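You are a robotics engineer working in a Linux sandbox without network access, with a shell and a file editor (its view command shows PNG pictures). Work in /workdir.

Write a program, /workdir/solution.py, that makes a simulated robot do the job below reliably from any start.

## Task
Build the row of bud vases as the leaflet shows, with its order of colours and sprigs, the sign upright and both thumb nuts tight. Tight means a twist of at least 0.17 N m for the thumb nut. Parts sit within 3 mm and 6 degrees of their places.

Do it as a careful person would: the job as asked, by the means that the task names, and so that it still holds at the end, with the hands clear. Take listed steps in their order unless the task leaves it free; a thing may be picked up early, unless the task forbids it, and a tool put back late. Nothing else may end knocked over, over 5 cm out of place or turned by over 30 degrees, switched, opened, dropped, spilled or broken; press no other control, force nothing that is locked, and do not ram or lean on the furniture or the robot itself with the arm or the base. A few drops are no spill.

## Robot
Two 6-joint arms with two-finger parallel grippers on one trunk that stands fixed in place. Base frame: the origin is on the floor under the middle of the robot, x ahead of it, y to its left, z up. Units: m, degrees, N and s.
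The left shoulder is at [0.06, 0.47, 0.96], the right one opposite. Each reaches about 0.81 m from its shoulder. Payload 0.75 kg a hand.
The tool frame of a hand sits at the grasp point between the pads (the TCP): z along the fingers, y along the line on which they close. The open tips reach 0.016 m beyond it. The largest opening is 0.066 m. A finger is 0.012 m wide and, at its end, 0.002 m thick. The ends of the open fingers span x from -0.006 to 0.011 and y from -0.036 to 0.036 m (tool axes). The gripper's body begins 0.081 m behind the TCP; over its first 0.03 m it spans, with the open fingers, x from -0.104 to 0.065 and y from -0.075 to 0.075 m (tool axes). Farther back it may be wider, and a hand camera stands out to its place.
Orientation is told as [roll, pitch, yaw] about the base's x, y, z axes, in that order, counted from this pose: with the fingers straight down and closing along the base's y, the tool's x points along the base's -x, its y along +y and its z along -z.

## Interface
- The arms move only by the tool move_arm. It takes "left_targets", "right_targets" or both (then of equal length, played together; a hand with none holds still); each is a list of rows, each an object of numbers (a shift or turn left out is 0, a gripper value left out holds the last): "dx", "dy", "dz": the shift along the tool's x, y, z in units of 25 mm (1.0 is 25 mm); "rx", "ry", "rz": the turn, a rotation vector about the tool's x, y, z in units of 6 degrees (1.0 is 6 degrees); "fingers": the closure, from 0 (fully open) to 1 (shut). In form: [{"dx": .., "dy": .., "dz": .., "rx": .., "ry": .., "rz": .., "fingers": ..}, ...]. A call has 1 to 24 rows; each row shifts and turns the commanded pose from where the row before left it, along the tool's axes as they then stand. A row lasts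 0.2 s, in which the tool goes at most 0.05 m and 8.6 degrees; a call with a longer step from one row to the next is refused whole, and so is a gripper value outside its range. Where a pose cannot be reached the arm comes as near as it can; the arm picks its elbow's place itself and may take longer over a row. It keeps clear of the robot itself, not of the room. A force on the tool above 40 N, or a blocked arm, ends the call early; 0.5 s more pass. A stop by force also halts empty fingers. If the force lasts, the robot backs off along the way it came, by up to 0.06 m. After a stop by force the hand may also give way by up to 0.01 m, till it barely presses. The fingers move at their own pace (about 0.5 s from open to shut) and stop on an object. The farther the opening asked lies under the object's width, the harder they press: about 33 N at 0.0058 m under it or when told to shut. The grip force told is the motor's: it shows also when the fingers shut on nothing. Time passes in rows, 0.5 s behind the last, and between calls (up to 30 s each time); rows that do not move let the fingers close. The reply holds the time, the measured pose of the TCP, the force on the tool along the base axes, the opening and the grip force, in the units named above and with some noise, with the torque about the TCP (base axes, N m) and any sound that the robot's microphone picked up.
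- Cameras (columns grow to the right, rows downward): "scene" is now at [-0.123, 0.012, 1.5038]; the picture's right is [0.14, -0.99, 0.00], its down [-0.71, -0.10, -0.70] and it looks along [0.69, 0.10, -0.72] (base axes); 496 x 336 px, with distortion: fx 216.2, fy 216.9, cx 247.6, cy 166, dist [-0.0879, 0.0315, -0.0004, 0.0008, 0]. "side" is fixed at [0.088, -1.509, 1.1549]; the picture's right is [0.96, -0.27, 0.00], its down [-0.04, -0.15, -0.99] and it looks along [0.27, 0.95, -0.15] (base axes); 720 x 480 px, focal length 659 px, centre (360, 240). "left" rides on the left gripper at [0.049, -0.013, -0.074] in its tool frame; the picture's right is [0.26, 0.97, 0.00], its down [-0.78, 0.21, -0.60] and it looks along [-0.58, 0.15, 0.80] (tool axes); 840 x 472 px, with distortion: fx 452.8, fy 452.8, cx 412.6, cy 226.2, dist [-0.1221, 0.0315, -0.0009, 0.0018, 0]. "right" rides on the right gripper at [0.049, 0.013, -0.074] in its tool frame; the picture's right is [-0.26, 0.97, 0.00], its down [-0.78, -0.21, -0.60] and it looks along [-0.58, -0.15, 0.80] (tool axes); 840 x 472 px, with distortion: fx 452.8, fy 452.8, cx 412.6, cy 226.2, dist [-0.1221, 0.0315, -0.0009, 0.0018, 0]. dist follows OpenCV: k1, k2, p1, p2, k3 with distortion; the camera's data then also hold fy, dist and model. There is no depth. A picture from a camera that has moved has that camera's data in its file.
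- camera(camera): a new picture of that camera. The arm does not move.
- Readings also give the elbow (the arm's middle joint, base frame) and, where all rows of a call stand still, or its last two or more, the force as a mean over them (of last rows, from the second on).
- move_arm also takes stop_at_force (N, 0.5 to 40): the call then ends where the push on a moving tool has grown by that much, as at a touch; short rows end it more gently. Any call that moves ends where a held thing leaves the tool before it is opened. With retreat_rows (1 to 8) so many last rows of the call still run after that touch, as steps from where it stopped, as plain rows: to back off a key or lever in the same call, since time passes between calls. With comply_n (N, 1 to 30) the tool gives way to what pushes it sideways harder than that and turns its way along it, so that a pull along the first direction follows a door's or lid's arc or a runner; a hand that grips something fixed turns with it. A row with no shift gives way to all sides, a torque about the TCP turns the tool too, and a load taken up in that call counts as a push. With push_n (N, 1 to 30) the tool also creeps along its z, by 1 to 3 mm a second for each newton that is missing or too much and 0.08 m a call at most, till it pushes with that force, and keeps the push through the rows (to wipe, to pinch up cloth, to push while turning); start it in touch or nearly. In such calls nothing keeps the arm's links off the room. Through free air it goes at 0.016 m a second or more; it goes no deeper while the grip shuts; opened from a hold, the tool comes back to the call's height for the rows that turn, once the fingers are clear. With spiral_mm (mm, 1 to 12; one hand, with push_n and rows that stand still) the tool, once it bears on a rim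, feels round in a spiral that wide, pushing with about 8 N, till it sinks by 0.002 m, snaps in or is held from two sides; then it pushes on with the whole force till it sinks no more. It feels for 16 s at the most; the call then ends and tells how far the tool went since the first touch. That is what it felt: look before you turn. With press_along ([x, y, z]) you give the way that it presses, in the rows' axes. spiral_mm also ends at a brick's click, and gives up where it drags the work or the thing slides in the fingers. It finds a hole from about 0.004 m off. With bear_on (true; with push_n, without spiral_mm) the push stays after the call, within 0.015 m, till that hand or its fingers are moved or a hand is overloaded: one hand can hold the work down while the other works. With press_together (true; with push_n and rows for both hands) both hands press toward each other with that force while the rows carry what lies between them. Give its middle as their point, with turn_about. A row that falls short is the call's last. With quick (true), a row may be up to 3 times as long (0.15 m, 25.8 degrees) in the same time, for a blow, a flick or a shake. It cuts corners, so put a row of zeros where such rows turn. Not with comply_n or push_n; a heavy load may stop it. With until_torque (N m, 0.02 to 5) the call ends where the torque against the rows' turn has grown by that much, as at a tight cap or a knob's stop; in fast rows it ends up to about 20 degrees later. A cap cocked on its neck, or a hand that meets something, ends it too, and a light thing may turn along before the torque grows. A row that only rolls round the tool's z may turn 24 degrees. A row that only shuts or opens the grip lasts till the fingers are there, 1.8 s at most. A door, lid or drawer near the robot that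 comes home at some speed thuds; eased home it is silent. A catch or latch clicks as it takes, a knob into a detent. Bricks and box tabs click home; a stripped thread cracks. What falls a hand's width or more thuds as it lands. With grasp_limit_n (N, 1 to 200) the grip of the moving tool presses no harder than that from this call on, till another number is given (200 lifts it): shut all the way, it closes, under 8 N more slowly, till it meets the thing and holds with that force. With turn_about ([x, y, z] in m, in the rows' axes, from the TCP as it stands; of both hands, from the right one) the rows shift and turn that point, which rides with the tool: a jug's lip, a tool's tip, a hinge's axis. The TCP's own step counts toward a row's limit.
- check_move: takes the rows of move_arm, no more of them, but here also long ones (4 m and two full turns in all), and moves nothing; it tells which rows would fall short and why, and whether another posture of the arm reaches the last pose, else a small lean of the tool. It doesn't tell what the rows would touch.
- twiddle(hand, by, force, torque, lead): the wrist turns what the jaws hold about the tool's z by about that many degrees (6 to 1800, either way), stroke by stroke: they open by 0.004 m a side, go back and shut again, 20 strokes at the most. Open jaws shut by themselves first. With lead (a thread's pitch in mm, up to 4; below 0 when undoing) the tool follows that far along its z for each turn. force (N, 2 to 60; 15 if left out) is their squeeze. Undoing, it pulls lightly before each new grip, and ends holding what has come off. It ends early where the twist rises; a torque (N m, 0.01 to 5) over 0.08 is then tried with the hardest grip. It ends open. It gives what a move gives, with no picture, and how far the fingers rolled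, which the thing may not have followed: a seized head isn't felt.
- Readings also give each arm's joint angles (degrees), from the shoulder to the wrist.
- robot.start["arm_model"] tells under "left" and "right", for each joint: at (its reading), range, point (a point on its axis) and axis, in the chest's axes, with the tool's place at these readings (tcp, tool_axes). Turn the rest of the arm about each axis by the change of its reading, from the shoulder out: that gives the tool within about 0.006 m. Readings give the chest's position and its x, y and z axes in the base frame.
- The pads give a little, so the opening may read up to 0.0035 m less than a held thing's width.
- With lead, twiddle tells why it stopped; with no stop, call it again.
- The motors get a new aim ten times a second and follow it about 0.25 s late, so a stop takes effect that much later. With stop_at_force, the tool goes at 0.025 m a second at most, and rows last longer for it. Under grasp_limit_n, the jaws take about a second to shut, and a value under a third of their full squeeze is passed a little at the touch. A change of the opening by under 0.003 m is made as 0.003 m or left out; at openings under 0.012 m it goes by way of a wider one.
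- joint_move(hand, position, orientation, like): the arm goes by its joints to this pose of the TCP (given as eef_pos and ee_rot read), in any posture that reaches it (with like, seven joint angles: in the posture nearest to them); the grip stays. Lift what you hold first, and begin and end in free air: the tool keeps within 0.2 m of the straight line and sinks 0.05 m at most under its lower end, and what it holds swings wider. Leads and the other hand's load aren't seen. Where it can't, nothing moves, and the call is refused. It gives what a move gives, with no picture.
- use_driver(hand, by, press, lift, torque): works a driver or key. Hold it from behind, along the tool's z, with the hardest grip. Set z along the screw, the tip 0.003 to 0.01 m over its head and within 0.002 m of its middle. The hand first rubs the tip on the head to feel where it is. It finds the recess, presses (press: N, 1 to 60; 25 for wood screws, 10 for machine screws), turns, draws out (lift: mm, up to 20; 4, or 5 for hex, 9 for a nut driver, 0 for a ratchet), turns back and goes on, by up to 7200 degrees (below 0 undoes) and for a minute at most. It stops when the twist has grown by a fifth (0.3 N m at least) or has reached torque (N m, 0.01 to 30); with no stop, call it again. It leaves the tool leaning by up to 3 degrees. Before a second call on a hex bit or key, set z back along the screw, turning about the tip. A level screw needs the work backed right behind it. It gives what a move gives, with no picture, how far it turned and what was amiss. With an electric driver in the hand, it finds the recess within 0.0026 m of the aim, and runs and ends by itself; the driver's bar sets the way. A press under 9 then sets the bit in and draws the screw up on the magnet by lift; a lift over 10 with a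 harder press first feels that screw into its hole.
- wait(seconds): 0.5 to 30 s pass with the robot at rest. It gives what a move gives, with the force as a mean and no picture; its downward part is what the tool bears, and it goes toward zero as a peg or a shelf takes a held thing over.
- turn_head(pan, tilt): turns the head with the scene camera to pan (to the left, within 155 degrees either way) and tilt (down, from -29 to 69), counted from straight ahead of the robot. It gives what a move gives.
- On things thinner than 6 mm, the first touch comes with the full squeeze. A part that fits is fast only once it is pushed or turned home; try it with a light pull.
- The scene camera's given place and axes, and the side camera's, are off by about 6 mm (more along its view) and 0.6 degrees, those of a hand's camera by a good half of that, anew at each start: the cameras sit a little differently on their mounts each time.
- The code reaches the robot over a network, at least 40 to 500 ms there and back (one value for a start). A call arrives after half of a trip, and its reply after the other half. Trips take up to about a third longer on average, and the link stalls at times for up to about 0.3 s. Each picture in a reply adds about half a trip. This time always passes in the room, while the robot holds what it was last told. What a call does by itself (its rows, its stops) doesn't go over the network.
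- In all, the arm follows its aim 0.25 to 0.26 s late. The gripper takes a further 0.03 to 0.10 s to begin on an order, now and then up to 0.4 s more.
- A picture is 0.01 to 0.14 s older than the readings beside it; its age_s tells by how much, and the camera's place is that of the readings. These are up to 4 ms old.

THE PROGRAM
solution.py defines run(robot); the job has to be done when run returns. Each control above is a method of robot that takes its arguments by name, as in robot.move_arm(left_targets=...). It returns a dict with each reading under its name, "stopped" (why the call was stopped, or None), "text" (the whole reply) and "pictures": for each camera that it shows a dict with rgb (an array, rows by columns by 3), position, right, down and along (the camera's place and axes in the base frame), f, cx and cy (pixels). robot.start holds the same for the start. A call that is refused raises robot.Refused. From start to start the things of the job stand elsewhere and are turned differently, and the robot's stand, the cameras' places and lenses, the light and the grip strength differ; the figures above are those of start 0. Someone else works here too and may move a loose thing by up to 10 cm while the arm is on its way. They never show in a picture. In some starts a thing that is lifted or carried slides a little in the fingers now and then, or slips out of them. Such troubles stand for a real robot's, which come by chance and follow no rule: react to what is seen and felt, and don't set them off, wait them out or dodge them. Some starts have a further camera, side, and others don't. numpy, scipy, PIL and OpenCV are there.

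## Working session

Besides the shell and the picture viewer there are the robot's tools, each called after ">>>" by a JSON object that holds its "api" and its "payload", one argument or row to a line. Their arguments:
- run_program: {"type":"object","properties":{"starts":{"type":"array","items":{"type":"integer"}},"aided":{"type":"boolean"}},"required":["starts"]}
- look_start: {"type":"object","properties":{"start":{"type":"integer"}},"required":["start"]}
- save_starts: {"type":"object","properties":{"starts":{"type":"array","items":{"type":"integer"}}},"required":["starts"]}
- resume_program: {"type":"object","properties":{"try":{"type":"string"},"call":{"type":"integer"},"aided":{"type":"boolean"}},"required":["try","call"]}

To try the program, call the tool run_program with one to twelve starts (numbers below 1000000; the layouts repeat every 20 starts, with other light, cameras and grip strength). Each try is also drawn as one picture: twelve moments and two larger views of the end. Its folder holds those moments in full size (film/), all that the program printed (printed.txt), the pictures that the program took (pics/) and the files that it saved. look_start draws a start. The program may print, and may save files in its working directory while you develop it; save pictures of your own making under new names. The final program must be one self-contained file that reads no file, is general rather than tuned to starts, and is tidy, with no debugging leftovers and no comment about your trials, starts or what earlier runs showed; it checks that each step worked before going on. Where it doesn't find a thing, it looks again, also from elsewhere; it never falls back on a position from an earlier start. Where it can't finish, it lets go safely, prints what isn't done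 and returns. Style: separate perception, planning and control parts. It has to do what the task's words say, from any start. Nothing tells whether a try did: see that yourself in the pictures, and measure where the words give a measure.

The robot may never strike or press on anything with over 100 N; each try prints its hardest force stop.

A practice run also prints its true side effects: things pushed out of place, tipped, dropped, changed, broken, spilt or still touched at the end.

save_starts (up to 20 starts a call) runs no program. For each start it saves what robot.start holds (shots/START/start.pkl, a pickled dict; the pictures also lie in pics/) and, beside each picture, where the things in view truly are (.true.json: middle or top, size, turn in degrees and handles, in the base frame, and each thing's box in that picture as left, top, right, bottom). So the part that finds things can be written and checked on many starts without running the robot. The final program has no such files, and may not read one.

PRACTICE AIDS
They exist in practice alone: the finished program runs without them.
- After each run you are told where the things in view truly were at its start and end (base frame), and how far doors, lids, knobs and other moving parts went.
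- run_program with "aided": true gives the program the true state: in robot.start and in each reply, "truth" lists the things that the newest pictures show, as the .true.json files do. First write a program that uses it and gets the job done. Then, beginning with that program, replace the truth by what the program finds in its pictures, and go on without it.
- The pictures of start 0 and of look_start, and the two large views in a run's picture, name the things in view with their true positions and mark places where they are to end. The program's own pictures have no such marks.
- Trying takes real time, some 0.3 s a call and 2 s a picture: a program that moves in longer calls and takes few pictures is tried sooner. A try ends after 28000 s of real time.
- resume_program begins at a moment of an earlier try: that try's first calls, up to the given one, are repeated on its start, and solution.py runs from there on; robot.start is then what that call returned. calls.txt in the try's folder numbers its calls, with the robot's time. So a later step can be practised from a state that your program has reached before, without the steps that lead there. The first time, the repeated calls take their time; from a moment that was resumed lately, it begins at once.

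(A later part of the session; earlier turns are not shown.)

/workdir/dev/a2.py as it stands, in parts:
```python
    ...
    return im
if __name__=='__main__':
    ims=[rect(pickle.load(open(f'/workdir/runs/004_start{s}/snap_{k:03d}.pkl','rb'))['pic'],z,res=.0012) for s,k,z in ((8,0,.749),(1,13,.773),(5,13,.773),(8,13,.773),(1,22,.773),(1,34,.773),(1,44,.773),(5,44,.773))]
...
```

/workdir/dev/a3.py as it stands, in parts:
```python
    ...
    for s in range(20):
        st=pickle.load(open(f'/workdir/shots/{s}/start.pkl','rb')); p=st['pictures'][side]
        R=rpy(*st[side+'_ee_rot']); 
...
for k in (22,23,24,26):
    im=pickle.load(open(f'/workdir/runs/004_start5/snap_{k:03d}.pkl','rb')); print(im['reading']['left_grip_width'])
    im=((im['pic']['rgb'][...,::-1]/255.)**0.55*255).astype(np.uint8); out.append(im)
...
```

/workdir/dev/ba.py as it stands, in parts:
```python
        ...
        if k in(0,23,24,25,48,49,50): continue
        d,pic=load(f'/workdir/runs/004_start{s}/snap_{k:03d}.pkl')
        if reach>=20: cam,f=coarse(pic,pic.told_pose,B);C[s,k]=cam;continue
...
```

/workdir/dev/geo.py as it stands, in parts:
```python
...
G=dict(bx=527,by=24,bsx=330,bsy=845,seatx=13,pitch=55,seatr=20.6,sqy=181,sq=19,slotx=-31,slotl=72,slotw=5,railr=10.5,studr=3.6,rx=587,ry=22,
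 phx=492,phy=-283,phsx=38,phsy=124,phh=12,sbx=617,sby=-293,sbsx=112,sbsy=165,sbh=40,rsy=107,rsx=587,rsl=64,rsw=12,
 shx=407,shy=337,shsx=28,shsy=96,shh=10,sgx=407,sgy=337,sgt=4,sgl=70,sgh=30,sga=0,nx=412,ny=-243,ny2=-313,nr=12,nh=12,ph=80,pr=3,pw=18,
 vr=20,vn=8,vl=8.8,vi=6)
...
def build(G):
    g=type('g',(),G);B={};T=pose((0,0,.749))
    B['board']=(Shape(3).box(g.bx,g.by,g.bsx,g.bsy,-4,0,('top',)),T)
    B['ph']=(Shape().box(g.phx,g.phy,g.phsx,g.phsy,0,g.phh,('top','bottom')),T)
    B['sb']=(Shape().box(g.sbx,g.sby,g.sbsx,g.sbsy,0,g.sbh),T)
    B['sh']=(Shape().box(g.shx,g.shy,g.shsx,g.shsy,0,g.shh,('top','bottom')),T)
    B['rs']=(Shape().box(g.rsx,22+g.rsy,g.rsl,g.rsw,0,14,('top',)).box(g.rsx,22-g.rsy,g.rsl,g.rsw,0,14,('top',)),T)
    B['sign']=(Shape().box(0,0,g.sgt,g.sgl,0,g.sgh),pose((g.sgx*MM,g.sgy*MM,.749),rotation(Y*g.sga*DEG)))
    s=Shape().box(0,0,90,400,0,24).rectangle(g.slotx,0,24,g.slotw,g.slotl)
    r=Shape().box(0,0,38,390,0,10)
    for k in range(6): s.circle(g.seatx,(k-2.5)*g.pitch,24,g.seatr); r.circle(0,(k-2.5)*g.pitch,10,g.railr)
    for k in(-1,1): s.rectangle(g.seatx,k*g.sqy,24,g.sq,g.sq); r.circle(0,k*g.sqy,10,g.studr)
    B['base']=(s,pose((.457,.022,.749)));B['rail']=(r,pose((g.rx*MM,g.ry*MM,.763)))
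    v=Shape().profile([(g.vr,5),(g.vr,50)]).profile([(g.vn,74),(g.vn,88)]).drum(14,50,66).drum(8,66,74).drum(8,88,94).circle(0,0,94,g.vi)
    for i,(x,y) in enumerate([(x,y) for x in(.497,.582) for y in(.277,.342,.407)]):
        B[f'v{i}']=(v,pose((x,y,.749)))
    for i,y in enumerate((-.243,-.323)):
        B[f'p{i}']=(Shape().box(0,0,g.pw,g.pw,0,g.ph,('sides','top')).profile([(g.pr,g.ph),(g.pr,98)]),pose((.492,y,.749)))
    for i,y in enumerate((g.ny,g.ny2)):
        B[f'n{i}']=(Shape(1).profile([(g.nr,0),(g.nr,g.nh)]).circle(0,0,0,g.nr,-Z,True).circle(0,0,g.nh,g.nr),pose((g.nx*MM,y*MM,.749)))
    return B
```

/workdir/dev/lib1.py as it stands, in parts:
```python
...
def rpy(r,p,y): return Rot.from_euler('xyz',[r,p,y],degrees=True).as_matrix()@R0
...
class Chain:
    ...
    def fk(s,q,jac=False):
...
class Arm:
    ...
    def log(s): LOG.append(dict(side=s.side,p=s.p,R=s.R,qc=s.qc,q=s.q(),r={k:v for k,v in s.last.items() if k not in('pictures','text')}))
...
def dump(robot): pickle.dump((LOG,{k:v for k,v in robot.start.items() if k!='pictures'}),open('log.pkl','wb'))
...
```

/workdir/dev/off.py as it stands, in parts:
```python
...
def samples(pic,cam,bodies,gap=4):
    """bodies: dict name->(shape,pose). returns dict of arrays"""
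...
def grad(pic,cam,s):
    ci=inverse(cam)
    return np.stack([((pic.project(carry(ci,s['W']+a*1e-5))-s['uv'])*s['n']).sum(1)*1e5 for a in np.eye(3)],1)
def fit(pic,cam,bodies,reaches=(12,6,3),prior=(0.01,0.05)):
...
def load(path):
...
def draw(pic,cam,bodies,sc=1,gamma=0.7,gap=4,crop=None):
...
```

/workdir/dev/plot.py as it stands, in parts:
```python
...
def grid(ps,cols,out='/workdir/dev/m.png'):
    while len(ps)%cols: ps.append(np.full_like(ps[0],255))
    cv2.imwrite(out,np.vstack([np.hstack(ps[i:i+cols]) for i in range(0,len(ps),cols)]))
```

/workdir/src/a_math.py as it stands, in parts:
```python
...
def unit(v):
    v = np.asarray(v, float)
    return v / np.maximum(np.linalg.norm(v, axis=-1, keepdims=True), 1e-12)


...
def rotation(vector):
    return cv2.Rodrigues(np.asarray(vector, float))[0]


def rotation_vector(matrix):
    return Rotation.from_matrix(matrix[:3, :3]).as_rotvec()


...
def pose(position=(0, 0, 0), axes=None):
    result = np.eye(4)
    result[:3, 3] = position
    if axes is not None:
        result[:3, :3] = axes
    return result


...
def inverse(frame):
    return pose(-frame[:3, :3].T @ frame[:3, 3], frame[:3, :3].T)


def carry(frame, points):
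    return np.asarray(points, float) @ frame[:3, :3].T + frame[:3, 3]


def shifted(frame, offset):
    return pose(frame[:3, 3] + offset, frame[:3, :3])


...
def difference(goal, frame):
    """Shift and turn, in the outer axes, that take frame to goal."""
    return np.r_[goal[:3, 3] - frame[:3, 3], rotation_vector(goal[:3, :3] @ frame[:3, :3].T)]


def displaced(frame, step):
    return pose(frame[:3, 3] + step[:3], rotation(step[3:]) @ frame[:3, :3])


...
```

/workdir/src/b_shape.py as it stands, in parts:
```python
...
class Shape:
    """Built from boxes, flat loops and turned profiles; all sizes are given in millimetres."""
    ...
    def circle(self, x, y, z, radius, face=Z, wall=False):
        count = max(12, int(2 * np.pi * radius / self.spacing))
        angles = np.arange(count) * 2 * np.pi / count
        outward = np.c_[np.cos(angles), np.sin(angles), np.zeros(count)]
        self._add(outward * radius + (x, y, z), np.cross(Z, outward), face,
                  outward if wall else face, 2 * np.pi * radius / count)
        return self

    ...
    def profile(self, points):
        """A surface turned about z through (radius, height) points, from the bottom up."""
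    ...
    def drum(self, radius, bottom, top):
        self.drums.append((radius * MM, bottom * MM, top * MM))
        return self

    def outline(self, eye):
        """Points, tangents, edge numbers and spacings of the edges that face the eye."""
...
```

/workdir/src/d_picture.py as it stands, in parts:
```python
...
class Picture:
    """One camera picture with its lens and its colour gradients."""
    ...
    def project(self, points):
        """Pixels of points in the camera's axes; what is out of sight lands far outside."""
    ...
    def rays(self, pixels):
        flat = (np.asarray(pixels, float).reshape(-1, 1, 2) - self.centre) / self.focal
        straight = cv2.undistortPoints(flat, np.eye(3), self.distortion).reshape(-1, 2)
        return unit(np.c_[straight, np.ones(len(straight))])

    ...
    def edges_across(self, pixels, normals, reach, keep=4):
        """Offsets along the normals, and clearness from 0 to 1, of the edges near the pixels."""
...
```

```bash
cd /workdir
cd dev; cat > a6.py <<'E'
from geo import *
from lib1 import Chain
from scipy.optimize import least_squares
C=pickle.load(open('C.pkl','rb'))
def mount(sg):
    r=unit([sg*.256,.967,0]);a=unit([-.576,sg*.153,.803]);a=unit(a-r*(r@a));return pose((.049,-sg*.013,-.074),np.c_[r,np.cross(a,r),a])
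if __name__=='__main__':
  for s in map(int,sys.argv[1:]):
    LOG,st=pickle.load(open(f'/workdir/runs/004_start{s}/log.pkl','rb'))
    for side,ks in(('left',range(1,23)),('right',range(27,48))):
        ch=Chain(st,side);M=mount(1 if side=='left' else -1);D=[]
        for k in ks:
            d=pickle.load(open(f'/workdir/runs/004_start{s}/snap_{k:03d}.pkl','rb'));D.append((k,d['q'],Picture(d['pic']).told_pose,C[s,k]))
        def dq(m): return np.array([np.linalg.solve(ch.fk(q,True)[2],difference(c@inverse(displaced(M,m)),t@inverse(M))) for k,q,t,c in D])/DEG
        def res(m):
            e=dq(m);e-=np.median(e,0);return np.r_[(e/[.1,.3,.3,.5,2,.3]).ravel(),m/np.repeat([.002,.005],3)]
        m=least_squares(res,np.zeros(6),loss='soft_l1',x_scale=1e-3).x;e=dq(m);print(s,side,m[:3]*1e3,m[3:]/DEG)
        for i,(k,q,t,c) in enumerate(D):
            print(k,' '.join(f'{v:4.0f}' for v in q/DEG),''.join('+' if v>0 else '-' for v in q-D[i-1][1]),' '.join(f'{v:5.1f}' for v in e[i]))
E
python3 a6.py 1 5
```

```text
1 left [0.667 5.369 2.474] [-0.139 -0.136 -0.04 ]
1   22    3   99    0   79   22 --+++-   0.5  -0.3   0.3  -1.7  -0.4   0.7
2   22   13  114   -0   53   22 +++--+   0.6  -0.1   0.1  -1.7  -0.2   0.8
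3   25    6  136   -5   19   10 +-+---   0.7  -0.1  -0.0  -1.5  -0.2   0.7
4   23   13  114    0   54   92 -+-+++   0.7  -0.1  -0.0  -1.8   0.1   1.1
5   17   21   81    0   79   17 -+--+-   0.6  -0.3   0.4  -1.8  -0.5   0.9
6   18    6  119    1   36   -2 +-++--   0.7  -0.2   0.3  -1.7  -0.5   1.0
7   19   26   81    2   65  -12 ++-++-   0.6  -0.3   0.4  -1.7  -0.6   0.8
8   42   28   55    0   99   31 ++--++   0.5  -0.3   0.2  -1.5  -0.3   0.7
9   36   28   77   -0   76    6 -++---   0.6  -0.2   0.2  -1.6  -0.3   0.8
10   35   36   82    0   62   44 -+++-+   0.6  -0.2   0.1  -1.6  -0.1   0.9
11   47   39   74   -3   59   19 ++----   0.6  -0.3   0.1  -1.4  -0.2   0.7
12   56   42   72  -11   56   41 ++---+   0.6  -0.3   0.1  -1.4  -0.2   0.7
13   56   43   37   -0  101   41 ++-+++   0.5  -0.2  -0.1  -1.5  -0.1   0.8
14   32   43   65   -2   58    8 -++---   0.6  -0.3   0.2  -1.4  -0.3   0.6
15   41   43   62   -2   59    7 +---+-   0.6  -0.3   0.2  -1.5  -0.3   0.9
16   55   39   69   -0   40    1 +-++--   0.6  -0.2  -0.1  -1.3  -0.1   0.8
17   53   39   68   -2   41   93 ----++   0.6  -0.4   0.3  -1.4  -0.1   0.9
18   44   34   69    0   69   88 --+++-   0.6  -0.3   0.2  -1.5  -0.1   0.8
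19   53   42   60    2   35  162 ++-+-+   0.7  -0.2  -0.1  -1.4   0.3   0.9
20   46   32   75    2   50  160 --+++-   0.5  -0.2  -0.0  -1.2   0.3   0.7
21   37   35   73   -2   39  168 -+---+   0.6  -0.4   0.6  -1.3  -0.3   0.8
22   36   22   73   -1   62  166 --+++-   0.7  -0.2   0.1  -1.5   0.1   1.0
1 right [-1.779  0.68   5.543] [-0.092 -0.122 -0.024]
27   28    1   97    0   84   28 ----+-   1.7   0.8  -1.2  -4.1   1.1   1.0
28   29   14  109    0   58   20 +++---   1.6   0.5  -1.0  -4.3   1.1   1.1
29   31   24  112    0   45   20 ++++-+   1.3   1.0  -2.0  -4.0   2.6   0.8
30   27   10  118    2   34   -4 --++--   1.6   0.4  -0.8  -4.8   0.8   1.7
31   28   25   85   -0   71    8 ++--++   1.5   0.6  -1.2  -4.2   1.0   1.0
32   21   33   57   -0   92    6 -+-++-   1.6   0.6  -1.2  -4.2   1.0   0.9
33   24   10  112  -12   26   19 +-+--+   1.7   0.5  -0.7  -5.3   0.9   2.1
34   44   32   47   -0  103   34 ++-+++   1.5   1.4  -2.5  -4.2   1.7   0.8
35   40   34   64   -0   83   11 -+++--   1.4   0.9  -1.7  -4.2   1.4   0.8
36   41   42   72    0   67   40 ++++-+   1.4   0.8  -1.5  -4.2   1.4   0.9
37   51   41   68   -6   59   24 +-----   1.4   0.9  -1.6  -4.3   1.4   0.8
38   39   41   63   -5   58   16 -+-+--   1.4   0.8  -1.6  -4.2   1.4   0.8
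39   46   41   62   -5   56   14 +-----   1.4   1.1  -1.9  -4.4   1.6   0.9
40   55   34   72   -7   32   10 +-+---   1.3   1.1  -1.6  -4.8   1.1   1.1
41   53   36   62   -2   49   93 -+-+++   1.5   0.9  -1.3  -4.5   1.2   1.0
42   43   32   64    0   76   88 --+++-   1.6   1.0  -1.7  -4.2   1.4   0.9
43   55   39   67    2   15  163 ++++-+   1.4   1.0  -1.5  -5.4   1.1   1.8
44   50   34   68    0   45  165 --+-++   1.5   1.1  -1.7  -4.3   1.3   1.0
45   37   33   68   -1   46  167 ----++   1.6   0.9  -1.6  -4.3   1.3   1.0
46   18   25   76    1   51  163 --+++-   1.7   0.6  -1.1  -4.2   1.1   1.1
47   29    7   97    0   58  164 +-+-++   1.8   0.9  -1.3  -4.2   1.2   1.2
5 left [-1.222 -2.048  0.868] [-0.372 -0.004  0.034]
1   22    3  100    0   79   22 --+++-   0.8   1.5  -1.6  -3.6   2.2   1.3
2   22   13  113    0   54   22 +++--+   0.7   1.4  -1.8  -3.8   2.6   1.5
3   25    6  137   -6   19   10 +-+---   0.5   1.5  -1.9  -4.1   2.7   1.6
4   23   14  114    0   53   92 -+-+++   1.2   1.5  -1.9  -4.6   2.8   2.4
5   17   22   81   -0   79   17 -+--+-   1.0   1.6  -2.3  -3.7   2.8   1.7
6   18    6  119    0   37   -1 +-++--   0.8   1.6  -1.8  -3.9   2.4   1.8
7   18   27   80    2   65  -12 ++-++-   1.0   1.7  -2.5  -3.8   2.9   1.6
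8   42   27   56    0   99   31 ++--++   0.6   1.9  -2.7  -3.7   3.1   1.1
9   36   27   77   -0   77    6 -++---   0.7   1.7  -2.4  -3.7   3.0   1.3
10   35   36   82    0   63   44 -+++-+   0.6   1.5  -2.4  -3.8   3.3   1.4
11   47   39   75   -3   59   18 ++----   0.4   1.5  -2.4  -3.6   3.2   1.0
12   56   42   72  -11   56   41 ++---+   0.3   1.2  -1.7  -3.4   2.7   0.4
13   56   42   38   -0  101   41 -+-+++   0.4   2.2  -3.5  -3.6   3.7   0.9
14   31   44   65   -2   58    8 -++---   0.6   1.8  -3.1  -3.4   3.5   0.9
15   41   43   62   -2   59    7 +---+-   0.5   2.0  -3.2  -3.5   3.6   1.0
16   55   39   68   -0   40    1 +-++--   0.4   1.7  -2.6  -3.4   3.4   0.9
17   53   39   68   -2   41   94 ----++   0.4   1.6  -2.3  -3.4   3.2   0.9
18   44   34   70    0   69   89 --+++-   0.5   1.6  -2.3  -3.7   3.2   1.2
19   54   42   60    2   35  162 ++-+-+   0.5   2.0  -3.2  -3.6   4.0   1.2
20   46   33   73    2   51  160 --+++-   0.6   1.8  -2.6  -3.7   3.5   1.4
21   37   35   73   -2   40  167 -+---+   0.7   1.8  -2.6  -3.9   3.3   1.6
22   36   22   73   -0   63  166 --+++-   1.0   1.8  -2.4  -4.0   3.2   1.7
5 right [ 2.346 -1.879  1.496] [-0.2   -0.337 -0.032]
27   28    2   96    0   84   28 ----+-  -1.6  -1.1   1.2   4.9  -2.0  -2.1
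28   30   13  108   -0   59   20 +++---  -1.5  -1.0   1.4   4.8  -2.3  -2.0
29   31   23  111    0   45   21 ++++-+  -1.3  -0.7   2.0   4.2  -3.8  -1.3
30   27   11  117    2   34   -4 --++--  -1.5  -1.0   1.5   4.8  -2.4  -2.0
31   28   26   84    0   71    8 ++--++  -1.5  -1.2   1.8   4.8  -2.6  -1.9
32   21   33   57   -0   92    6 -+--+-  -1.6  -1.9   3.2   4.9  -3.3  -1.9
33   24   10  113  -13   25   19 +-+--+  -1.6  -0.9   1.2   4.9  -2.2  -2.0
34   44   32   47   -0  103   34 ++-+++  -1.2  -2.1   3.4   4.8  -3.3  -1.6
35   40   33   65   -0   82   11 -++---  -1.3  -1.5   2.5   4.7  -2.9  -1.7
36   41   42   72   -0   67   41 ++++-+  -1.4  -1.2   2.2   4.7  -2.9  -1.7
37   50   42   68   -6   59   23 ++----  -1.2  -1.3   2.4   4.5  -2.9  -1.4
38   38   42   64   -5   57   15 -+-+--  -1.4  -1.3   2.2   4.7  -2.6  -1.6
39   46   42   61   -5   57   13 ++-+--  -1.2  -1.4   2.3   4.4  -2.6  -1.3
40   55   35   70   -6   33    9 +-+---  -1.1  -1.1   1.9   4.1  -2.5  -1.2
41   53   36   63   -2   48   93 -+-+++  -1.3  -1.4   2.3   4.6  -2.9  -1.7
42   44   32   64    0   76   89 --+++-  -1.4  -1.6   2.5   4.8  -3.1  -1.9
43   55   39   67    0   15  164 ++++-+  -1.4  -1.3   2.5   4.3  -3.2  -1.6
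44   50   33   69    0   45  164 --+-++  -1.4  -1.5   2.5   4.6  -3.2  -1.8
45   37   33   68   -2   46  167 -+--++  -1.7  -1.7   2.9   4.9  -3.5  -2.0
46   18   25   76    1   51  162 --+++-  -2.1  -1.2   2.0   5.5  -2.9  -2.8
47   29    7   97    0   57  164 +-+-++  -2.0  -1.2   1.5   5.2  -2.4  -2.5
```

```bash
cd /workdir/dev; cat > a7.py <<'E'
from a6 import *
B=build(G);DD={}
if not os.path.exists('DD.pkl'):
  for s in(1,5,8):
    LOG,st=pickle.load(open(f'/workdir/runs/004_start{s}/log.pkl','rb'))
    for side,ks in(('left',range(1,23)),('right',range(27,48))):
        D=[]
        for k in ks:
            d,pic=load(f'/workdir/runs/004_start{s}/snap_{k:03d}.pkl');c,f=fit(pic,C[s,k],B,(3,3));D.append((k,d['q'],pic.told_pose,c,f['cov']))
        DD[s,side]=(Chain(st,side),D)
  pickle.dump(DD,open('DD.pkl','wb'))
DD=pickle.load(open('DD.pkl','rb'))
def links(ch,q):
    R=np.eye(3);t=np.zeros(3);A=[];P=[];Rs=[R]
    for i in range(6):
        A.append(R@ch.ax[i]);P.append(R@ch.pt[i]+t);Ri=rotation(ch.ax[i]*(q[i]-ch.q0[i]));t=t+R@(ch.pt[i]-Ri@ch.pt[i]);R=R@Ri;Rs.append(R)
    return np.array(A),np.array(P),Rs,R@ch.p0+t
def cols(ch,q,t,sg,opt):
    A,P,Rs,tcp=links(ch,q);c=t[:3,3];out=[]
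    rot=lambda a,p:np.r_[np.cross(a,c-p),a];tr=lambda a:np.r_[a,0,0,0]
    out+=[(rot(A[i],P[i])*DEG,3) for i in range(6)]
    out+=[(tr(a)*MM,3) for a in t[:3,:3].T]+[(rot(a,c)*DEG,.3) for a in t[:3,:3].T]
    if 'b' in opt: out+=[(tr(a)*MM,4) for a in np.eye(3)]
    if 't' in opt: out+=[(rot(a,P[0])*DEG,.5) for a in (X,Y)]
    if 'l' in opt: out+=[(tr(unit(P[2]-P[1]))*MM,3),(tr(A[3])*MM,3)]
    if 'g' in opt:
        m=[((P[1]+P[2])/2,1,1.),(P[3],2,.8),((P[5]),5,.9)]
        for i in(1,2,3,4): out.append((rot(A[i],P[i])*DEG*sum(np.cross(p-P[i],-Z*9.8*w)@A[i] for p,l,w in m if l>=i),.3))
    if 'k' in opt: out+=[(rot(A[i],P[i])*DEG*sg[i],.2) for i in range(6)]
    if 'f' in opt:
        for i in range(1,6): out+=[(tr(a)*MM,2) for a in Rs[i].T]+[(rot(a,P[i])*DEG,.4) for a in Rs[i].T]
    return np.array([o[0] for o in out]).T,np.array([o[1] for o in out])
if __name__=='__main__':
 for opt in sys.argv[1:]:
  print('==',opt)
  for key,(ch,D) in DD.items():
    rows=[]
    for i,(k,q,t,c,cov) in enumerate(D):
        J,sig=cols(ch,q,t,np.sign(q-D[i-1][1])*(i>0),opt);rows.append((J,difference(c,t),np.linalg.inv(cov+np.diag(np.repeat([.0002,.0005],3)**2)),t))
    H=sum(J.T@W@J for J,e,W,t in rows)+np.diag(sig**-2.);x=np.linalg.solve(H,sum(J.T@W@e for J,e,W,t in rows))
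    R=np.array([e-J@x for J,e,W,t in rows]);chi=np.array([r@w[2]@r for r,w in zip(R,rows)])
    tip=np.array([r[:3]+np.cross(r[3:],w[3][:3,2]*.17) for r,w in zip(R,rows)])*1e3
    print(key,'chi med %.1f'%np.median(chi),'tip',np.sqrt((tip**2).mean(0)).round(2),' '.join(f'{v:.2f}' for v in x) if 'v' in opt else '')
E
python3 a7.py - b g l bgv btlgk btgkf
```

```text
== -
(1, 'left') chi med 14.8 tip [0.32 0.59 0.55] 
(1, 'right') chi med 36.6 tip [0.98 1.08 0.69] 
(5, 'left') chi med 53.3 tip [0.74 1.41 0.85] 
(5, 'right') chi med 39.8 tip [1.41 1.25 0.97] 
(8, 'left') chi med 33.7 tip [1.09 1.03 0.67] 
(8, 'right') chi med 25.8 tip [0.91 0.78 0.67] 
== b
(1, 'left') chi med 12.8 tip [0.4  0.47 0.56] 
(1, 'right') chi med 7.4 tip [0.31 0.46 0.5 ] 
(5, 'left') chi med 17.9 tip [0.49 0.57 0.43] 
(5, 'right') chi med 6.4 tip [0.28 0.36 0.45] 
(8, 'left') chi med 2.1 tip [0.19 0.13 0.24] 
(8, 'right') chi med 2.1 tip [0.22 0.2  0.2 ] 
== g
(1, 'left') chi med 12.0 tip [0.25 0.57 0.49] 
(1, 'right') chi med 25.4 tip [0.92 0.94 0.8 ] 
(5, 'left') chi med 46.2 tip [0.62 1.28 0.85] 
(5, 'right') chi med 38.5 tip [1.41 1.   0.88] 
(8, 'left') chi med 25.8 tip [0.87 0.93 0.6 ] 
(8, 'right') chi med 22.3 tip [0.76 0.73 0.56] 
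== l
(1, 'left') chi med 13.4 tip [0.28 0.6  0.49] 
(1, 'right') chi med 27.0 tip [0.73 0.9  0.65] 
(5, 'left') chi med 37.7 tip [0.33 1.37 0.85] 
(5, 'right') chi med 20.8 tip [0.67 1.11 0.9 ] 
(8, 'left') chi med 22.9 tip [0.56 1.08 0.6 ] 
(8, 'right') chi med 14.3 tip [0.58 0.71 0.58] 
== bgv
(1, 'left') chi med 13.0 tip [0.32 0.46 0.48] 0.63 0.51 -0.35 -1.62 -0.18 0.85 5.50 -0.46 3.34 -0.25 0.14 -0.01 -1.90 0.39 1.28 -0.05 0.04 0.53 0.08
(1, 'right') chi med 7.3 tip [0.28 0.46 0.51] 1.09 0.13 -0.15 -4.00 0.73 0.38 -0.03 -0.95 3.45 -0.18 -0.03 0.02 1.10 4.41 -1.16 0.03 -0.08 -0.38 0.01
(5, 'left') chi med 17.5 tip [0.46 0.58 0.44] 0.93 0.20 -0.27 -3.55 2.51 1.46 -1.79 -0.53 2.02 -0.27 0.22 0.16 7.23 -1.35 0.27 0.03 -0.04 -0.44 0.23
(5, 'right') chi med 5.3 tip [0.34 0.35 0.41] -1.42 -0.81 0.41 4.74 -1.69 -1.90 -1.09 -2.89 0.32 -0.18 0.20 0.19 -3.96 -3.97 -2.51 0.04 -0.07 -0.52 0.10
(8, 'left') chi med 1.8 tip [0.18 0.13 0.24] -0.24 0.15 -0.53 0.72 -1.46 -0.24 -1.79 1.83 4.43 0.01 0.02 0.05 -7.48 1.23 -0.41 0.00 0.01 -0.15 0.05
(8, 'right') chi med 2.3 tip [0.21 0.19 0.23] -0.11 0.15 0.14 0.40 1.51 2.13 -0.29 -1.25 -3.11 -0.31 0.13 0.12 5.88 -0.06 1.17 -0.01 -0.04 0.02 0.04
== btlgk
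(1, 'left') chi med 2.1 tip [0.15 0.22 0.18] 
(1, 'right') chi med 2.2 tip [0.23 0.22 0.27] 
(5, 'left') chi med 5.2 tip [0.27 0.27 0.32] 
(5, 'right') chi med 2.5 tip [0.27 0.2  0.36] 
(8, 'left') chi med 1.4 tip [0.16 0.14 0.18] 
(8, 'right') chi med 1.8 tip [0.21 0.18 0.2 ] 
== btgkf
(1, 'left') chi med 1.7 tip [0.14 0.21 0.17] 
(1, 'right') chi med 1.2 tip [0.21 0.2  0.23] 
(5, 'left') chi med 3.0 tip [0.22 0.2  0.21] 
(5, 'right') chi med 1.3 tip [0.24 0.17 0.32] 
(8, 'left') chi med 1.2 tip [0.14 0.1  0.16] 
(8, 'right') chi med 1.5 tip [0.22 0.17 0.16] 
```

```bash
cd /workdir/dev; python3 a7.py btv blv bkv btgv btlgkv | cut -c1-50,130-
```

```text
== btv
(1, 'left') chi med 2.5 tip [0.15 0.24 0.22] 0.58 .09 0.64
(1, 'right') chi med 2.4 tip [0.25 0.22 0.27] 1.14.12 -0.31
(5, 'left') chi med 6.0 tip [0.3  0.25 0.37] 1.00 39 -0.14
(5, 'right') chi med 2.8 tip [0.27 0.22 0.38] -1.42 0.32 -0.61
(8, 'left') chi med 1.9 tip [0.18 0.13 0.23] -0.23.07 -0.13
(8, 'right') chi med 1.9 tip [0.21 0.21 0.2 ] -0.1.04 0.10
== blv
(1, 'left') chi med 11.6 tip [0.37 0.46 0.53] 0.66-0.26 -1.12
(1, 'right') chi med 7.6 tip [0.32 0.45 0.5 ] 1.05.16 0.21
(5, 'left') chi med 18.1 tip [0.49 0.57 0.43] 0.91.18 0.23
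(5, 'right') chi med 5.6 tip [0.26 0.34 0.46] -1.42 -1.01 -0.11
(8, 'left') chi med 2.2 tip [0.18 0.16 0.23] -0.25.35 0.09
(8, 'right') chi med 1.9 tip [0.22 0.17 0.21] -0.1.02 0.65
== bkv
(1, 'left') chi med 11.9 tip [0.41 0.46 0.55] 0.690.01 0.01 0.02 0.01 0.01 0.01
(1, 'right') chi med 7.0 tip [0.31 0.42 0.5 ] 1.0501 -0.00 0.00 0.02 -0.04 0.01
(5, 'left') chi med 15.6 tip [0.46 0.57 0.38] 0.90.01 -0.03 -0.02 0.00 -0.03 -0.01
(5, 'right') chi med 6.8 tip [0.3  0.36 0.45] -1.442 0.00 0.02 0.00 -0.01 -0.02 0.00
(8, 'left') chi med 1.9 tip [0.18 0.13 0.19] -0.24.00 0.00 -0.01 -0.00 -0.01 0.00
(8, 'right') chi med 1.7 tip [0.23 0.19 0.17] -0.1.00 -0.01 0.01 -0.00 -0.02 0.00
== btgv
(1, 'left') chi med 2.2 tip [0.15 0.24 0.21] 0.58 .08 0.63 -0.00 -0.01 -0.03 0.11
(1, 'right') chi med 2.1 tip [0.22 0.23 0.3 ] 1.1314 -0.34 0.00 -0.07 -0.06 -0.05
(5, 'left') chi med 5.8 tip [0.29 0.27 0.35] 0.98 9 -0.17 -0.02 0.01 -0.31 0.07
(5, 'right') chi med 2.6 tip [0.28 0.21 0.35] -1.4 0.32 -0.62 0.01 -0.04 -0.01 0.14
(8, 'left') chi med 1.6 tip [0.18 0.12 0.23] -0.24.07 -0.13 -0.00 0.01 -0.03 0.06
(8, 'right') chi med 2.3 tip [0.2  0.2  0.23] -0.1.04 0.07 -0.00 -0.04 -0.03 0.04
== btlgkv
(1, 'left') chi med 2.1 tip [0.15 0.22 0.18] 0.57 .11 0.66 -0.52 -0.26 0.00 -0.00 0.06 0.10 0.01 0.00 -0.00 0.01 -0.00 0.00
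(1, 'right') chi med 2.2 tip [0.23 0.22 0.27] 1.1213 -0.32 -0.08 0.25 0.00 -0.06 0.00 -0.11 -0.00 -0.00 0.00 0.01 -0.02 0.00
(5, 'left') chi med 5.2 tip [0.27 0.27 0.32] 0.98 4 -0.11 -0.87 -0.14 -0.02 -0.00 -0.31 0.11 -0.01 0.00 -0.00 0.00 0.01 -0.01
(5, 'right') chi med 2.5 tip [0.27 0.2  0.36] -1.4 0.28 -0.58 -0.58 0.17 0.01 -0.03 0.05 0.16 0.01 0.01 0.01 0.00 0.00 0.00
(8, 'left') chi med 1.4 tip [0.16 0.14 0.18] -0.2406 -0.11 -0.16 0.06 -0.00 0.01 -0.08 0.10 0.00 0.01 -0.01 -0.01 -0.00 0.00
(8, 'right') chi med 1.8 tip [0.21 0.18 0.2 ] -0.10.02 0.06 0.17 0.23 0.00 -0.03 -0.05 -0.02 -0.00 -0.01 -0.00 -0.00 -0.02 0.00
```

```bash
cd /workdir
cd dev; cat > a8.py <<'E'
from a6 import *
from lib1 import rpy
for side,ks in(('left',range(1,27)),('right',range(27,52))):
    E=[]
    for s in(1,5,8):
        for k in ks:
            d=pickle.load(open(f'/workdir/runs/004_start{s}/snap_{k:03d}.pkl','rb'));r=d['reading']
            p=d['pic'];M=inverse(pose(r[side+'_eef_pos'],rpy(*r[side+'_ee_rot'])))@pose(p['position'],np.array([p['right'],p['down'],p['along']]).T)
            E.append(np.r_[M[:3,3]*1e3,rotation_vector(M)/DEG])
    print(side,np.median(E,0),np.std(E,0))
d,pic=load('/workdir/runs/004_start5/snap_022.pkl');M=mount(1)@pose(np.array([-1.79,-.53,2.02])*MM,rotation(np.array([-.27,.22,.16])*DEG))
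def tri(obs):
    def res(p): return np.concatenate([pic.project(carry(inverse(M),np.array([p[0],sg*(p[1]+w/2),p[2]])*MM))-uv for w,sg,uv in obs])
    r=least_squares(res,[0,0,0.]);return r.x.round(1),r.fun.round(0)
print(tri([(66,-1,(273,95)),(66,1,(571,166)),(40,-1,(335,108)),(40,1,(518,153)),(19.9,-1,(383,118)),(19.9,1,(475,142))]))
print(tri([(66,-1,(271,137)),(66,1,(553,201)),(40,-1,(329,150)),(40,1,(502,189)),(19.9,1,(461,183))]))
def line(obs,z0,z1,x0):
    def res(p):
        o=[]
        for w,sg,uv in obs:
            a,b=[carry(inverse(M),np.array([x,sg*(y+w/2),z])*MM) for x,y,z in((p[0],p[1],z0),(p[2],p[3],z1))]
            o.append(unit(np.cross(a,b))@pic.rays(uv)[0]*450)
        return o
    r=least_squares(res,x0);return r.x.round(1),r.fun.round(0)
print(line([(66,-1,(271,137)),(66,1,(553,201)),(66,-1,(88,471)),(66,1,(601,471)),(40,-1,(200,471)),(40,1,(540,471)),(19.9,1,(485,471)),(19.9,-1,(305,395))],16,-30,[-5,0,-15,0.]))
print(line([(66,-1,(265,94)),(66,1,(577,168)),(66,-1,(0,127)),(66,1,(839,327)),(40,-1,(47,166)),(40,1,(783,316)),(19.9,-1,(160,183)),(19.9,1,(720,304)),(0,-1,(262,206)),(0,1,(660,288))],16,-30,[5,2,15,20.]))
print(tri([(40,-1,(47,166)),(40,1,(783,316)),(19.9,-1,(160,183)),(19.9,1,(720,304)),(0,-1,(262,206)),(0,1,(660,288))]))
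print(tri([(19.9,-1,(70,164)),(0,-1,(205,192)),(0,1,(740,297))]))
print(tri([(0,-1,(110,320)),(0,1,(820,390))]),tri([(0,-1,(135,240)),(0,1,(790,330))]))
def crop(s,k,box,sc):
    d,pic=load(f'/workdir/runs/004_start{s}/snap_{k:03d}.pkl');return cv2.rotate(draw(pic,C[s,k],build(G),sc=sc,crop=box,gap=5),cv2.ROTATE_180)
grid([crop(1,3,(280,215,540,472),2)[:512,:520],crop(1,29,(440,135,570,263),4),crop(1,16,(130,10,234,113),5)[:512],crop(8,7,(330,40,590,296),2),crop(8,33,(320,160,580,416),2),crop(8,30,(380,190,510,318),4)],3)
E
python3 a8.py
```

```text
left [ 48.698 -13.363 -74.182 -31.144 -23.996  72.453] [0.638 0.63  0.236 0.046 0.059 0.063]
right [ 48.718  12.391 -73.819 -25.681 -33.402 100.803] [0.772 0.504 0.323 0.067 0.052 0.053]
(array([ 8.9,  0.4, 17.1]), array([ 0., -1., -0.,  0.,  0.,  0.,  0., -0., -1.,  1.,  1., -0.]))
(array([-0.7,  0.1, 16.1]), array([-1.,  0., -0.,  1.,  0.,  0., -0.,  1., -0., -3.]))
(array([  3.7,  -2.6, -18. ,   5.4]), array([ 4.,  1., 11.,  4., -0.,  1.,  2., -6.]))
(array([10. , -1. , 18.3, 21. ]), array([ 0.,  0.,  2.,  4.,  2.,  1.,  2.,  2., -3., -2.]))
(array([ 20.1,  22.7, -35.9]), array([10., -1.,  2., -2., -3.,  3.,  6., -2., -4.,  1., -0.,  1.]))
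(array([ 25.7,  25.8, -42.6]), array([ 7., -0., -4., -2.,  3.,  4.]))
(array([ 24.3,  27.2, -54. ]), array([  3., -16.,  -3.,  22.])) (array([ 24.9,  28.7, -47.4]), array([  3., -13.,  -3.,  18.]))
```

View /workdir/dev/m.png

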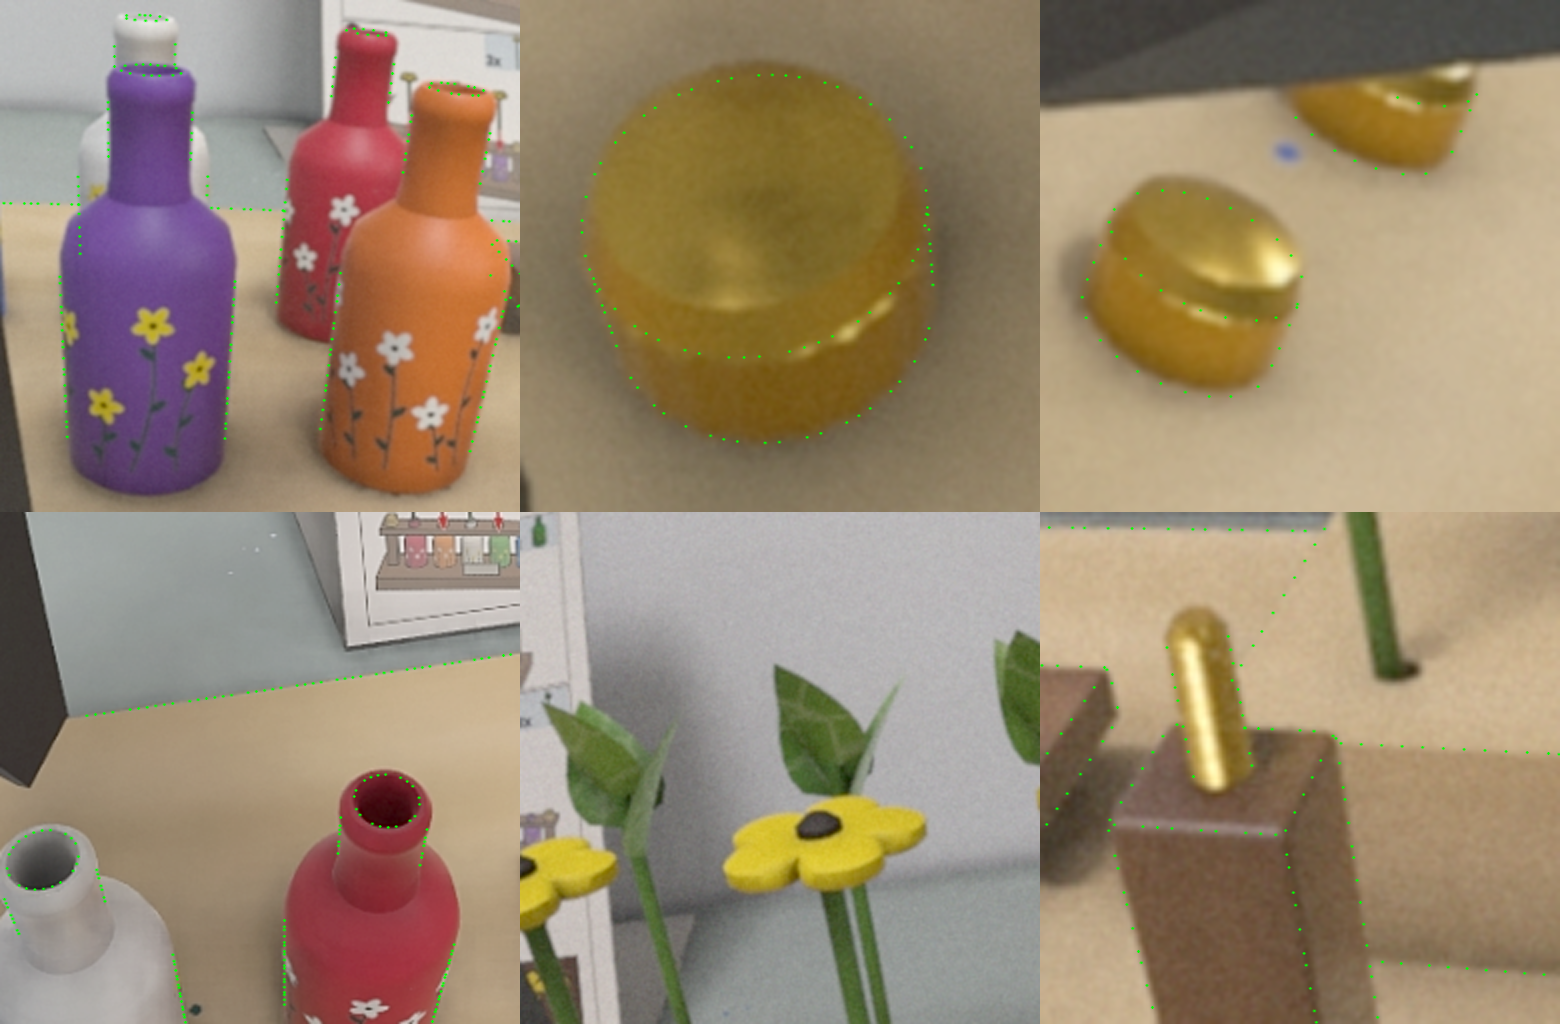

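```bash
cd /workdir/dev; cat > a9.py <<'E'
from a6 import *
from scipy.optimize import minimize
MO={'left':pose((.049,-.013,-.074),rotation(np.array([-31.144,-23.996,72.453])*DEG)),'right':pose((.049,.013,-.074),rotation(np.array([-25.681,-33.402,100.803])*DEG))}
for k in MO: print(MO[k].round(4).tolist())
F=dict(xa=-0.7,xb=8.9,xc=-14,xd=19.5,yf=23,yb=23,yi=0,y0=0,t=1.5,za=16,yi2=0)
def finger(F,sg):
    g=type('g',(),F)
    tip=np.array([(g.xa,g.y0,g.za),(g.xb,g.y0,16),(g.xb,g.t,16),(g.xa,g.t,g.za)])*(1,sg,1);root=np.array([(g.xc,g.yi,-36),(g.xd,g.yi2,-36),(g.xd,g.yf,-36),(g.xc,g.yb,-36)])*(1,sg,1)
    N=[unit(np.cross(root[i]-tip[i],root[(i+1)%4]-tip[i]))*sg for i in range(4)]
    s=Shape(0.7)
    for i in range(4):
        s.line(tip[i],tip[i]+(root[i]-tip[i])*.85,N[i],N[i-1])
    s.line(tip[0],tip[1],N[0],Z)
    return s
def bodies(F,w): return {sg:(finger(F,sg),pose((0,sg*w/2,0))) for sg in(-1,1)}
S=[]
for s in range(20):
    st=pickle.load(open(f'/workdir/shots/{s}/start.pkl','rb'))
    for side in MO:
        l=[(st['pictures'][side],.066)]
        if s in(1,5,8):
            for k in ((22,23) if side=='left' else (47,48)):
                d=pickle.load(open(f'/workdir/runs/004_start{s}/snap_{k:03d}.pkl','rb'));l.append((d['pic'],d['reading'][side+'_grip_width']))
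        S.append([s,side,l,MO[side]])
for e in S:
    pic=Picture(e[2][0][0]);pic.faintest=6;B=bodies(F,.066);best=[]
    for dx in(-.004,0,.004):
        for dy in(-.004,0,.004):
            c,f=fit(pic,shifted(e[3],(dx,dy,0)),B,(25,12,6),prior=(.003,.003));best.append((f['w'].sum(),dx,dy,c))
    e[3]=max(best)[3]
keys=list(F)
for reach in(12,10,8,6,5,4,3,3):
    H=np.eye(len(keys))*.1;bb=np.zeros(len(keys));tot=[];back=[]
    for e in S:
        W0=np.diag(np.repeat([.002,.004],3)**-2.)*3;Hcc=W0.copy();bc=W0@difference(e[3],MO[e[1]]);Hcg=0
        for p,w in e[2]:
            pic=Picture(p);B=bodies(F,w);cam=e[3];f=samples(pic,cam,B);g=grad(pic,cam,f);J=np.c_[g,np.cross(f['W']-cam[:3,3],g)]
            off,cl=pic.edges_across(f['uv'],f['n'],reach);ww=cl**3*np.exp(-.5*(off/reach*2)**2);ww/=ww.sum(1,keepdims=True)+.1;t=(ww*off).sum(1);ww=ww.sum(1);tot.append(ww.mean())
            Jg=np.zeros((len(ww),len(keys)))
            for j,k in enumerate(keys):
                for bi,(sg,(sh,T)) in enumerate(bodies({**F,k:F[k]+1e-4},w).items()):
                    m=f['b']==bi;eye=carry(inverse(T),cam[:3,3]);P=sh.outline(eye)[0];P0=B[sg][0].outline(eye)[0]
                    if len(P)==len(P0): Jg[m,j]=((P-P0)[f['i'][m]]*f['g'][m]).sum(1)*1e4
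            Hcc+=J.T@(J*ww[:,None]);bc+=J.T@t;Hcg=Hcg+J.T@(Jg*ww[:,None]);H+=Jg.T@(Jg*ww[:,None]);bb+=Jg.T@t
        K=np.linalg.solve(Hcc,Hcg);H-=Hcg.T@K;bb-=K.T@bc;back.append((np.linalg.solve(Hcc,bc),K))
    dg=np.linalg.solve(H,bb)
    for k,v in zip(keys,dg):F[k]+=v
    for e,(a,K) in zip(S,back): e[3]=displaced(e[3],-(a-K@dg))
    print(reach,np.mean(tot).round(2),np.min(tot).round(2))
print({k:round(float(v),2) for k,v in F.items()})
E=np.array([difference(e[3],MO[e[1]]) for e in S])/np.repeat([MM,DEG],3);print(E[::2].mean(0),E[1::2].mean(0),E.std(0))
for e,x in zip(S,E):
    if e[0] in(1,5,8): print(e[0],e[1],e[3][:3,:3].T@x[:3],e[3][:3,:3].T@x[3:])
grid([draw(Picture(p),e[3],bodies(F,w),gap=8) for e in(S[10],S[3]) for p,w in e[2][1:]],2)
E
python3 a9.py
python3 - <<'E'
import re
s=open('/workdir/dev/geo.py').read()
s=s.replace("vi=6)","vi=6,v0=18.5,v1=19.6,v2=18.5,v3=16,v4=12,v5=8.8,vz=65.5,vn2=8.6,n2=11.3,nh2=15,vo=8.5)")
s=s.replace("v=Shape().profile([(g.vr,5),(g.vr,50)]).profile([(g.vn,74),(g.vn,88)]).drum(14,50,66).drum(8,66,74).drum(8,88,94).circle(0,0,94,g.vi)",
"v=Shape().profile([(g.vr,4),(g.vr,50),(g.v1,54),(g.v2,57),(g.v3,60),(g.v4,63),(g.v5,g.vz)]).profile([(g.vn,68),(g.vn2,87)]).profile([(g.vl,89),(g.vl,92.5)]).drum(8,60,94).circle(0,0,94,g.vi).circle(0,0,1,g.v0,-Z,True)")
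s=s.replace("profile([(g.nr,0),(g.nr,g.nh)]).circle(0,0,0,g.nr,-Z,True).circle(0,0,g.nh,g.nr)","profile([(g.nr,1),(g.nr,10)]).drum(11,10,15).circle(0,0,0.5,g.nr,-Z,True).circle(0,0,g.nh2,g.n2)")
open('/workdir/dev/geo.py','w').write(s)
E
python3 ba.py "(5,4,4,3,3,3)" vl=9.2
```

```text
[[0.2556, -0.7758, -0.5769, 0.049], [0.9668, 0.2053, 0.1524, -0.013], [0.0002, -0.5967, 0.8025, -0.074], [0.0, 0.0, 0.0, 1.0]]
[[-0.2563, -0.7755, -0.577, 0.049], [0.9666, -0.2055, -0.1532, 0.013], [0.0002, -0.597, 0.8022, -0.074], [0.0, 0.0, 0.0, 1.0]]
5 0.7629987730857152 2.3398866222139945
4 0.7557321880241769 7.372503888449019
4 0.7577235562191876 1.5061224328125542
3 0.7579135167482689 0.768216288940017
3 0.7595770260759899 0.2857231711184549
3 0.759762050226679 0.13177067771917386
{'bx': 536.68, 'by': 21.7, 'bsx': 339.05, 'bsy': 858.7, 'seatx': 11.99, 'pitch': 54.03, 'seatr': 20.75, 'sqy': 177.11, 'sq': 18.69, 'slotx': -31.1, 'slotl': 71.65, 'slotw': 6.83, 'railr': 11.01, 'studr': 3.91, 'rx': 587.0, 'ry': 21.97, 'phx': 491.88, 'phy': -283.13, 'phsx': 43.96, 'phsy': 129.84, 'phh': 15.86, 'sbx': 616.94, 'sby': -293.06, 'sbsx': 110.09, 'sbsy': 169.87, 'sbh': 40.18, 'rsy': 108.01, 'rsx': 586.68, 'rsl': 69.85, 'rsw': 11.73, 'shx': 410.12, 'shy': 339.37, 'shsx': 26.4, 'shsy': 104.52, 'shh': 7.97, 'sgx': 409.81, 'sgy': 340.74, 'sgt': 4.29, 'sgl': 69.48, 'sgh': 33.7, 'sga': -4.59, 'nx': 416.92, 'ny': -248.12, 'ny2': -318.14, 'nr': 11.86, 'nh': 12.18, 'ph': 82.53, 'pr': 2.85, 'pw': 17.45, 'vr': 19.82, 'vn': 8.83, 'vl': 9.11, 'vi': 6.4, 'v0': 19.55, 'v1': 19.85, 'v2': 19.05, 'v3': 18.33, 'v4': 15.52, 'v5': 1.71, 'vz': 74.32, 'vn2': 8.63, 'n2': 11.3, 'nh2': 14.94, 'vo': 8.5}Traceback (most recent call last):
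  File "/workdir/dev/a9.py", line 43, in <module>
    if len(P)==len(P0): Jg[m,j]=((P-P0)[f['i'][m]]*f['g'][m]).sum(1)*1e4
                                                   ~^^^^^
KeyError: 'g'
```

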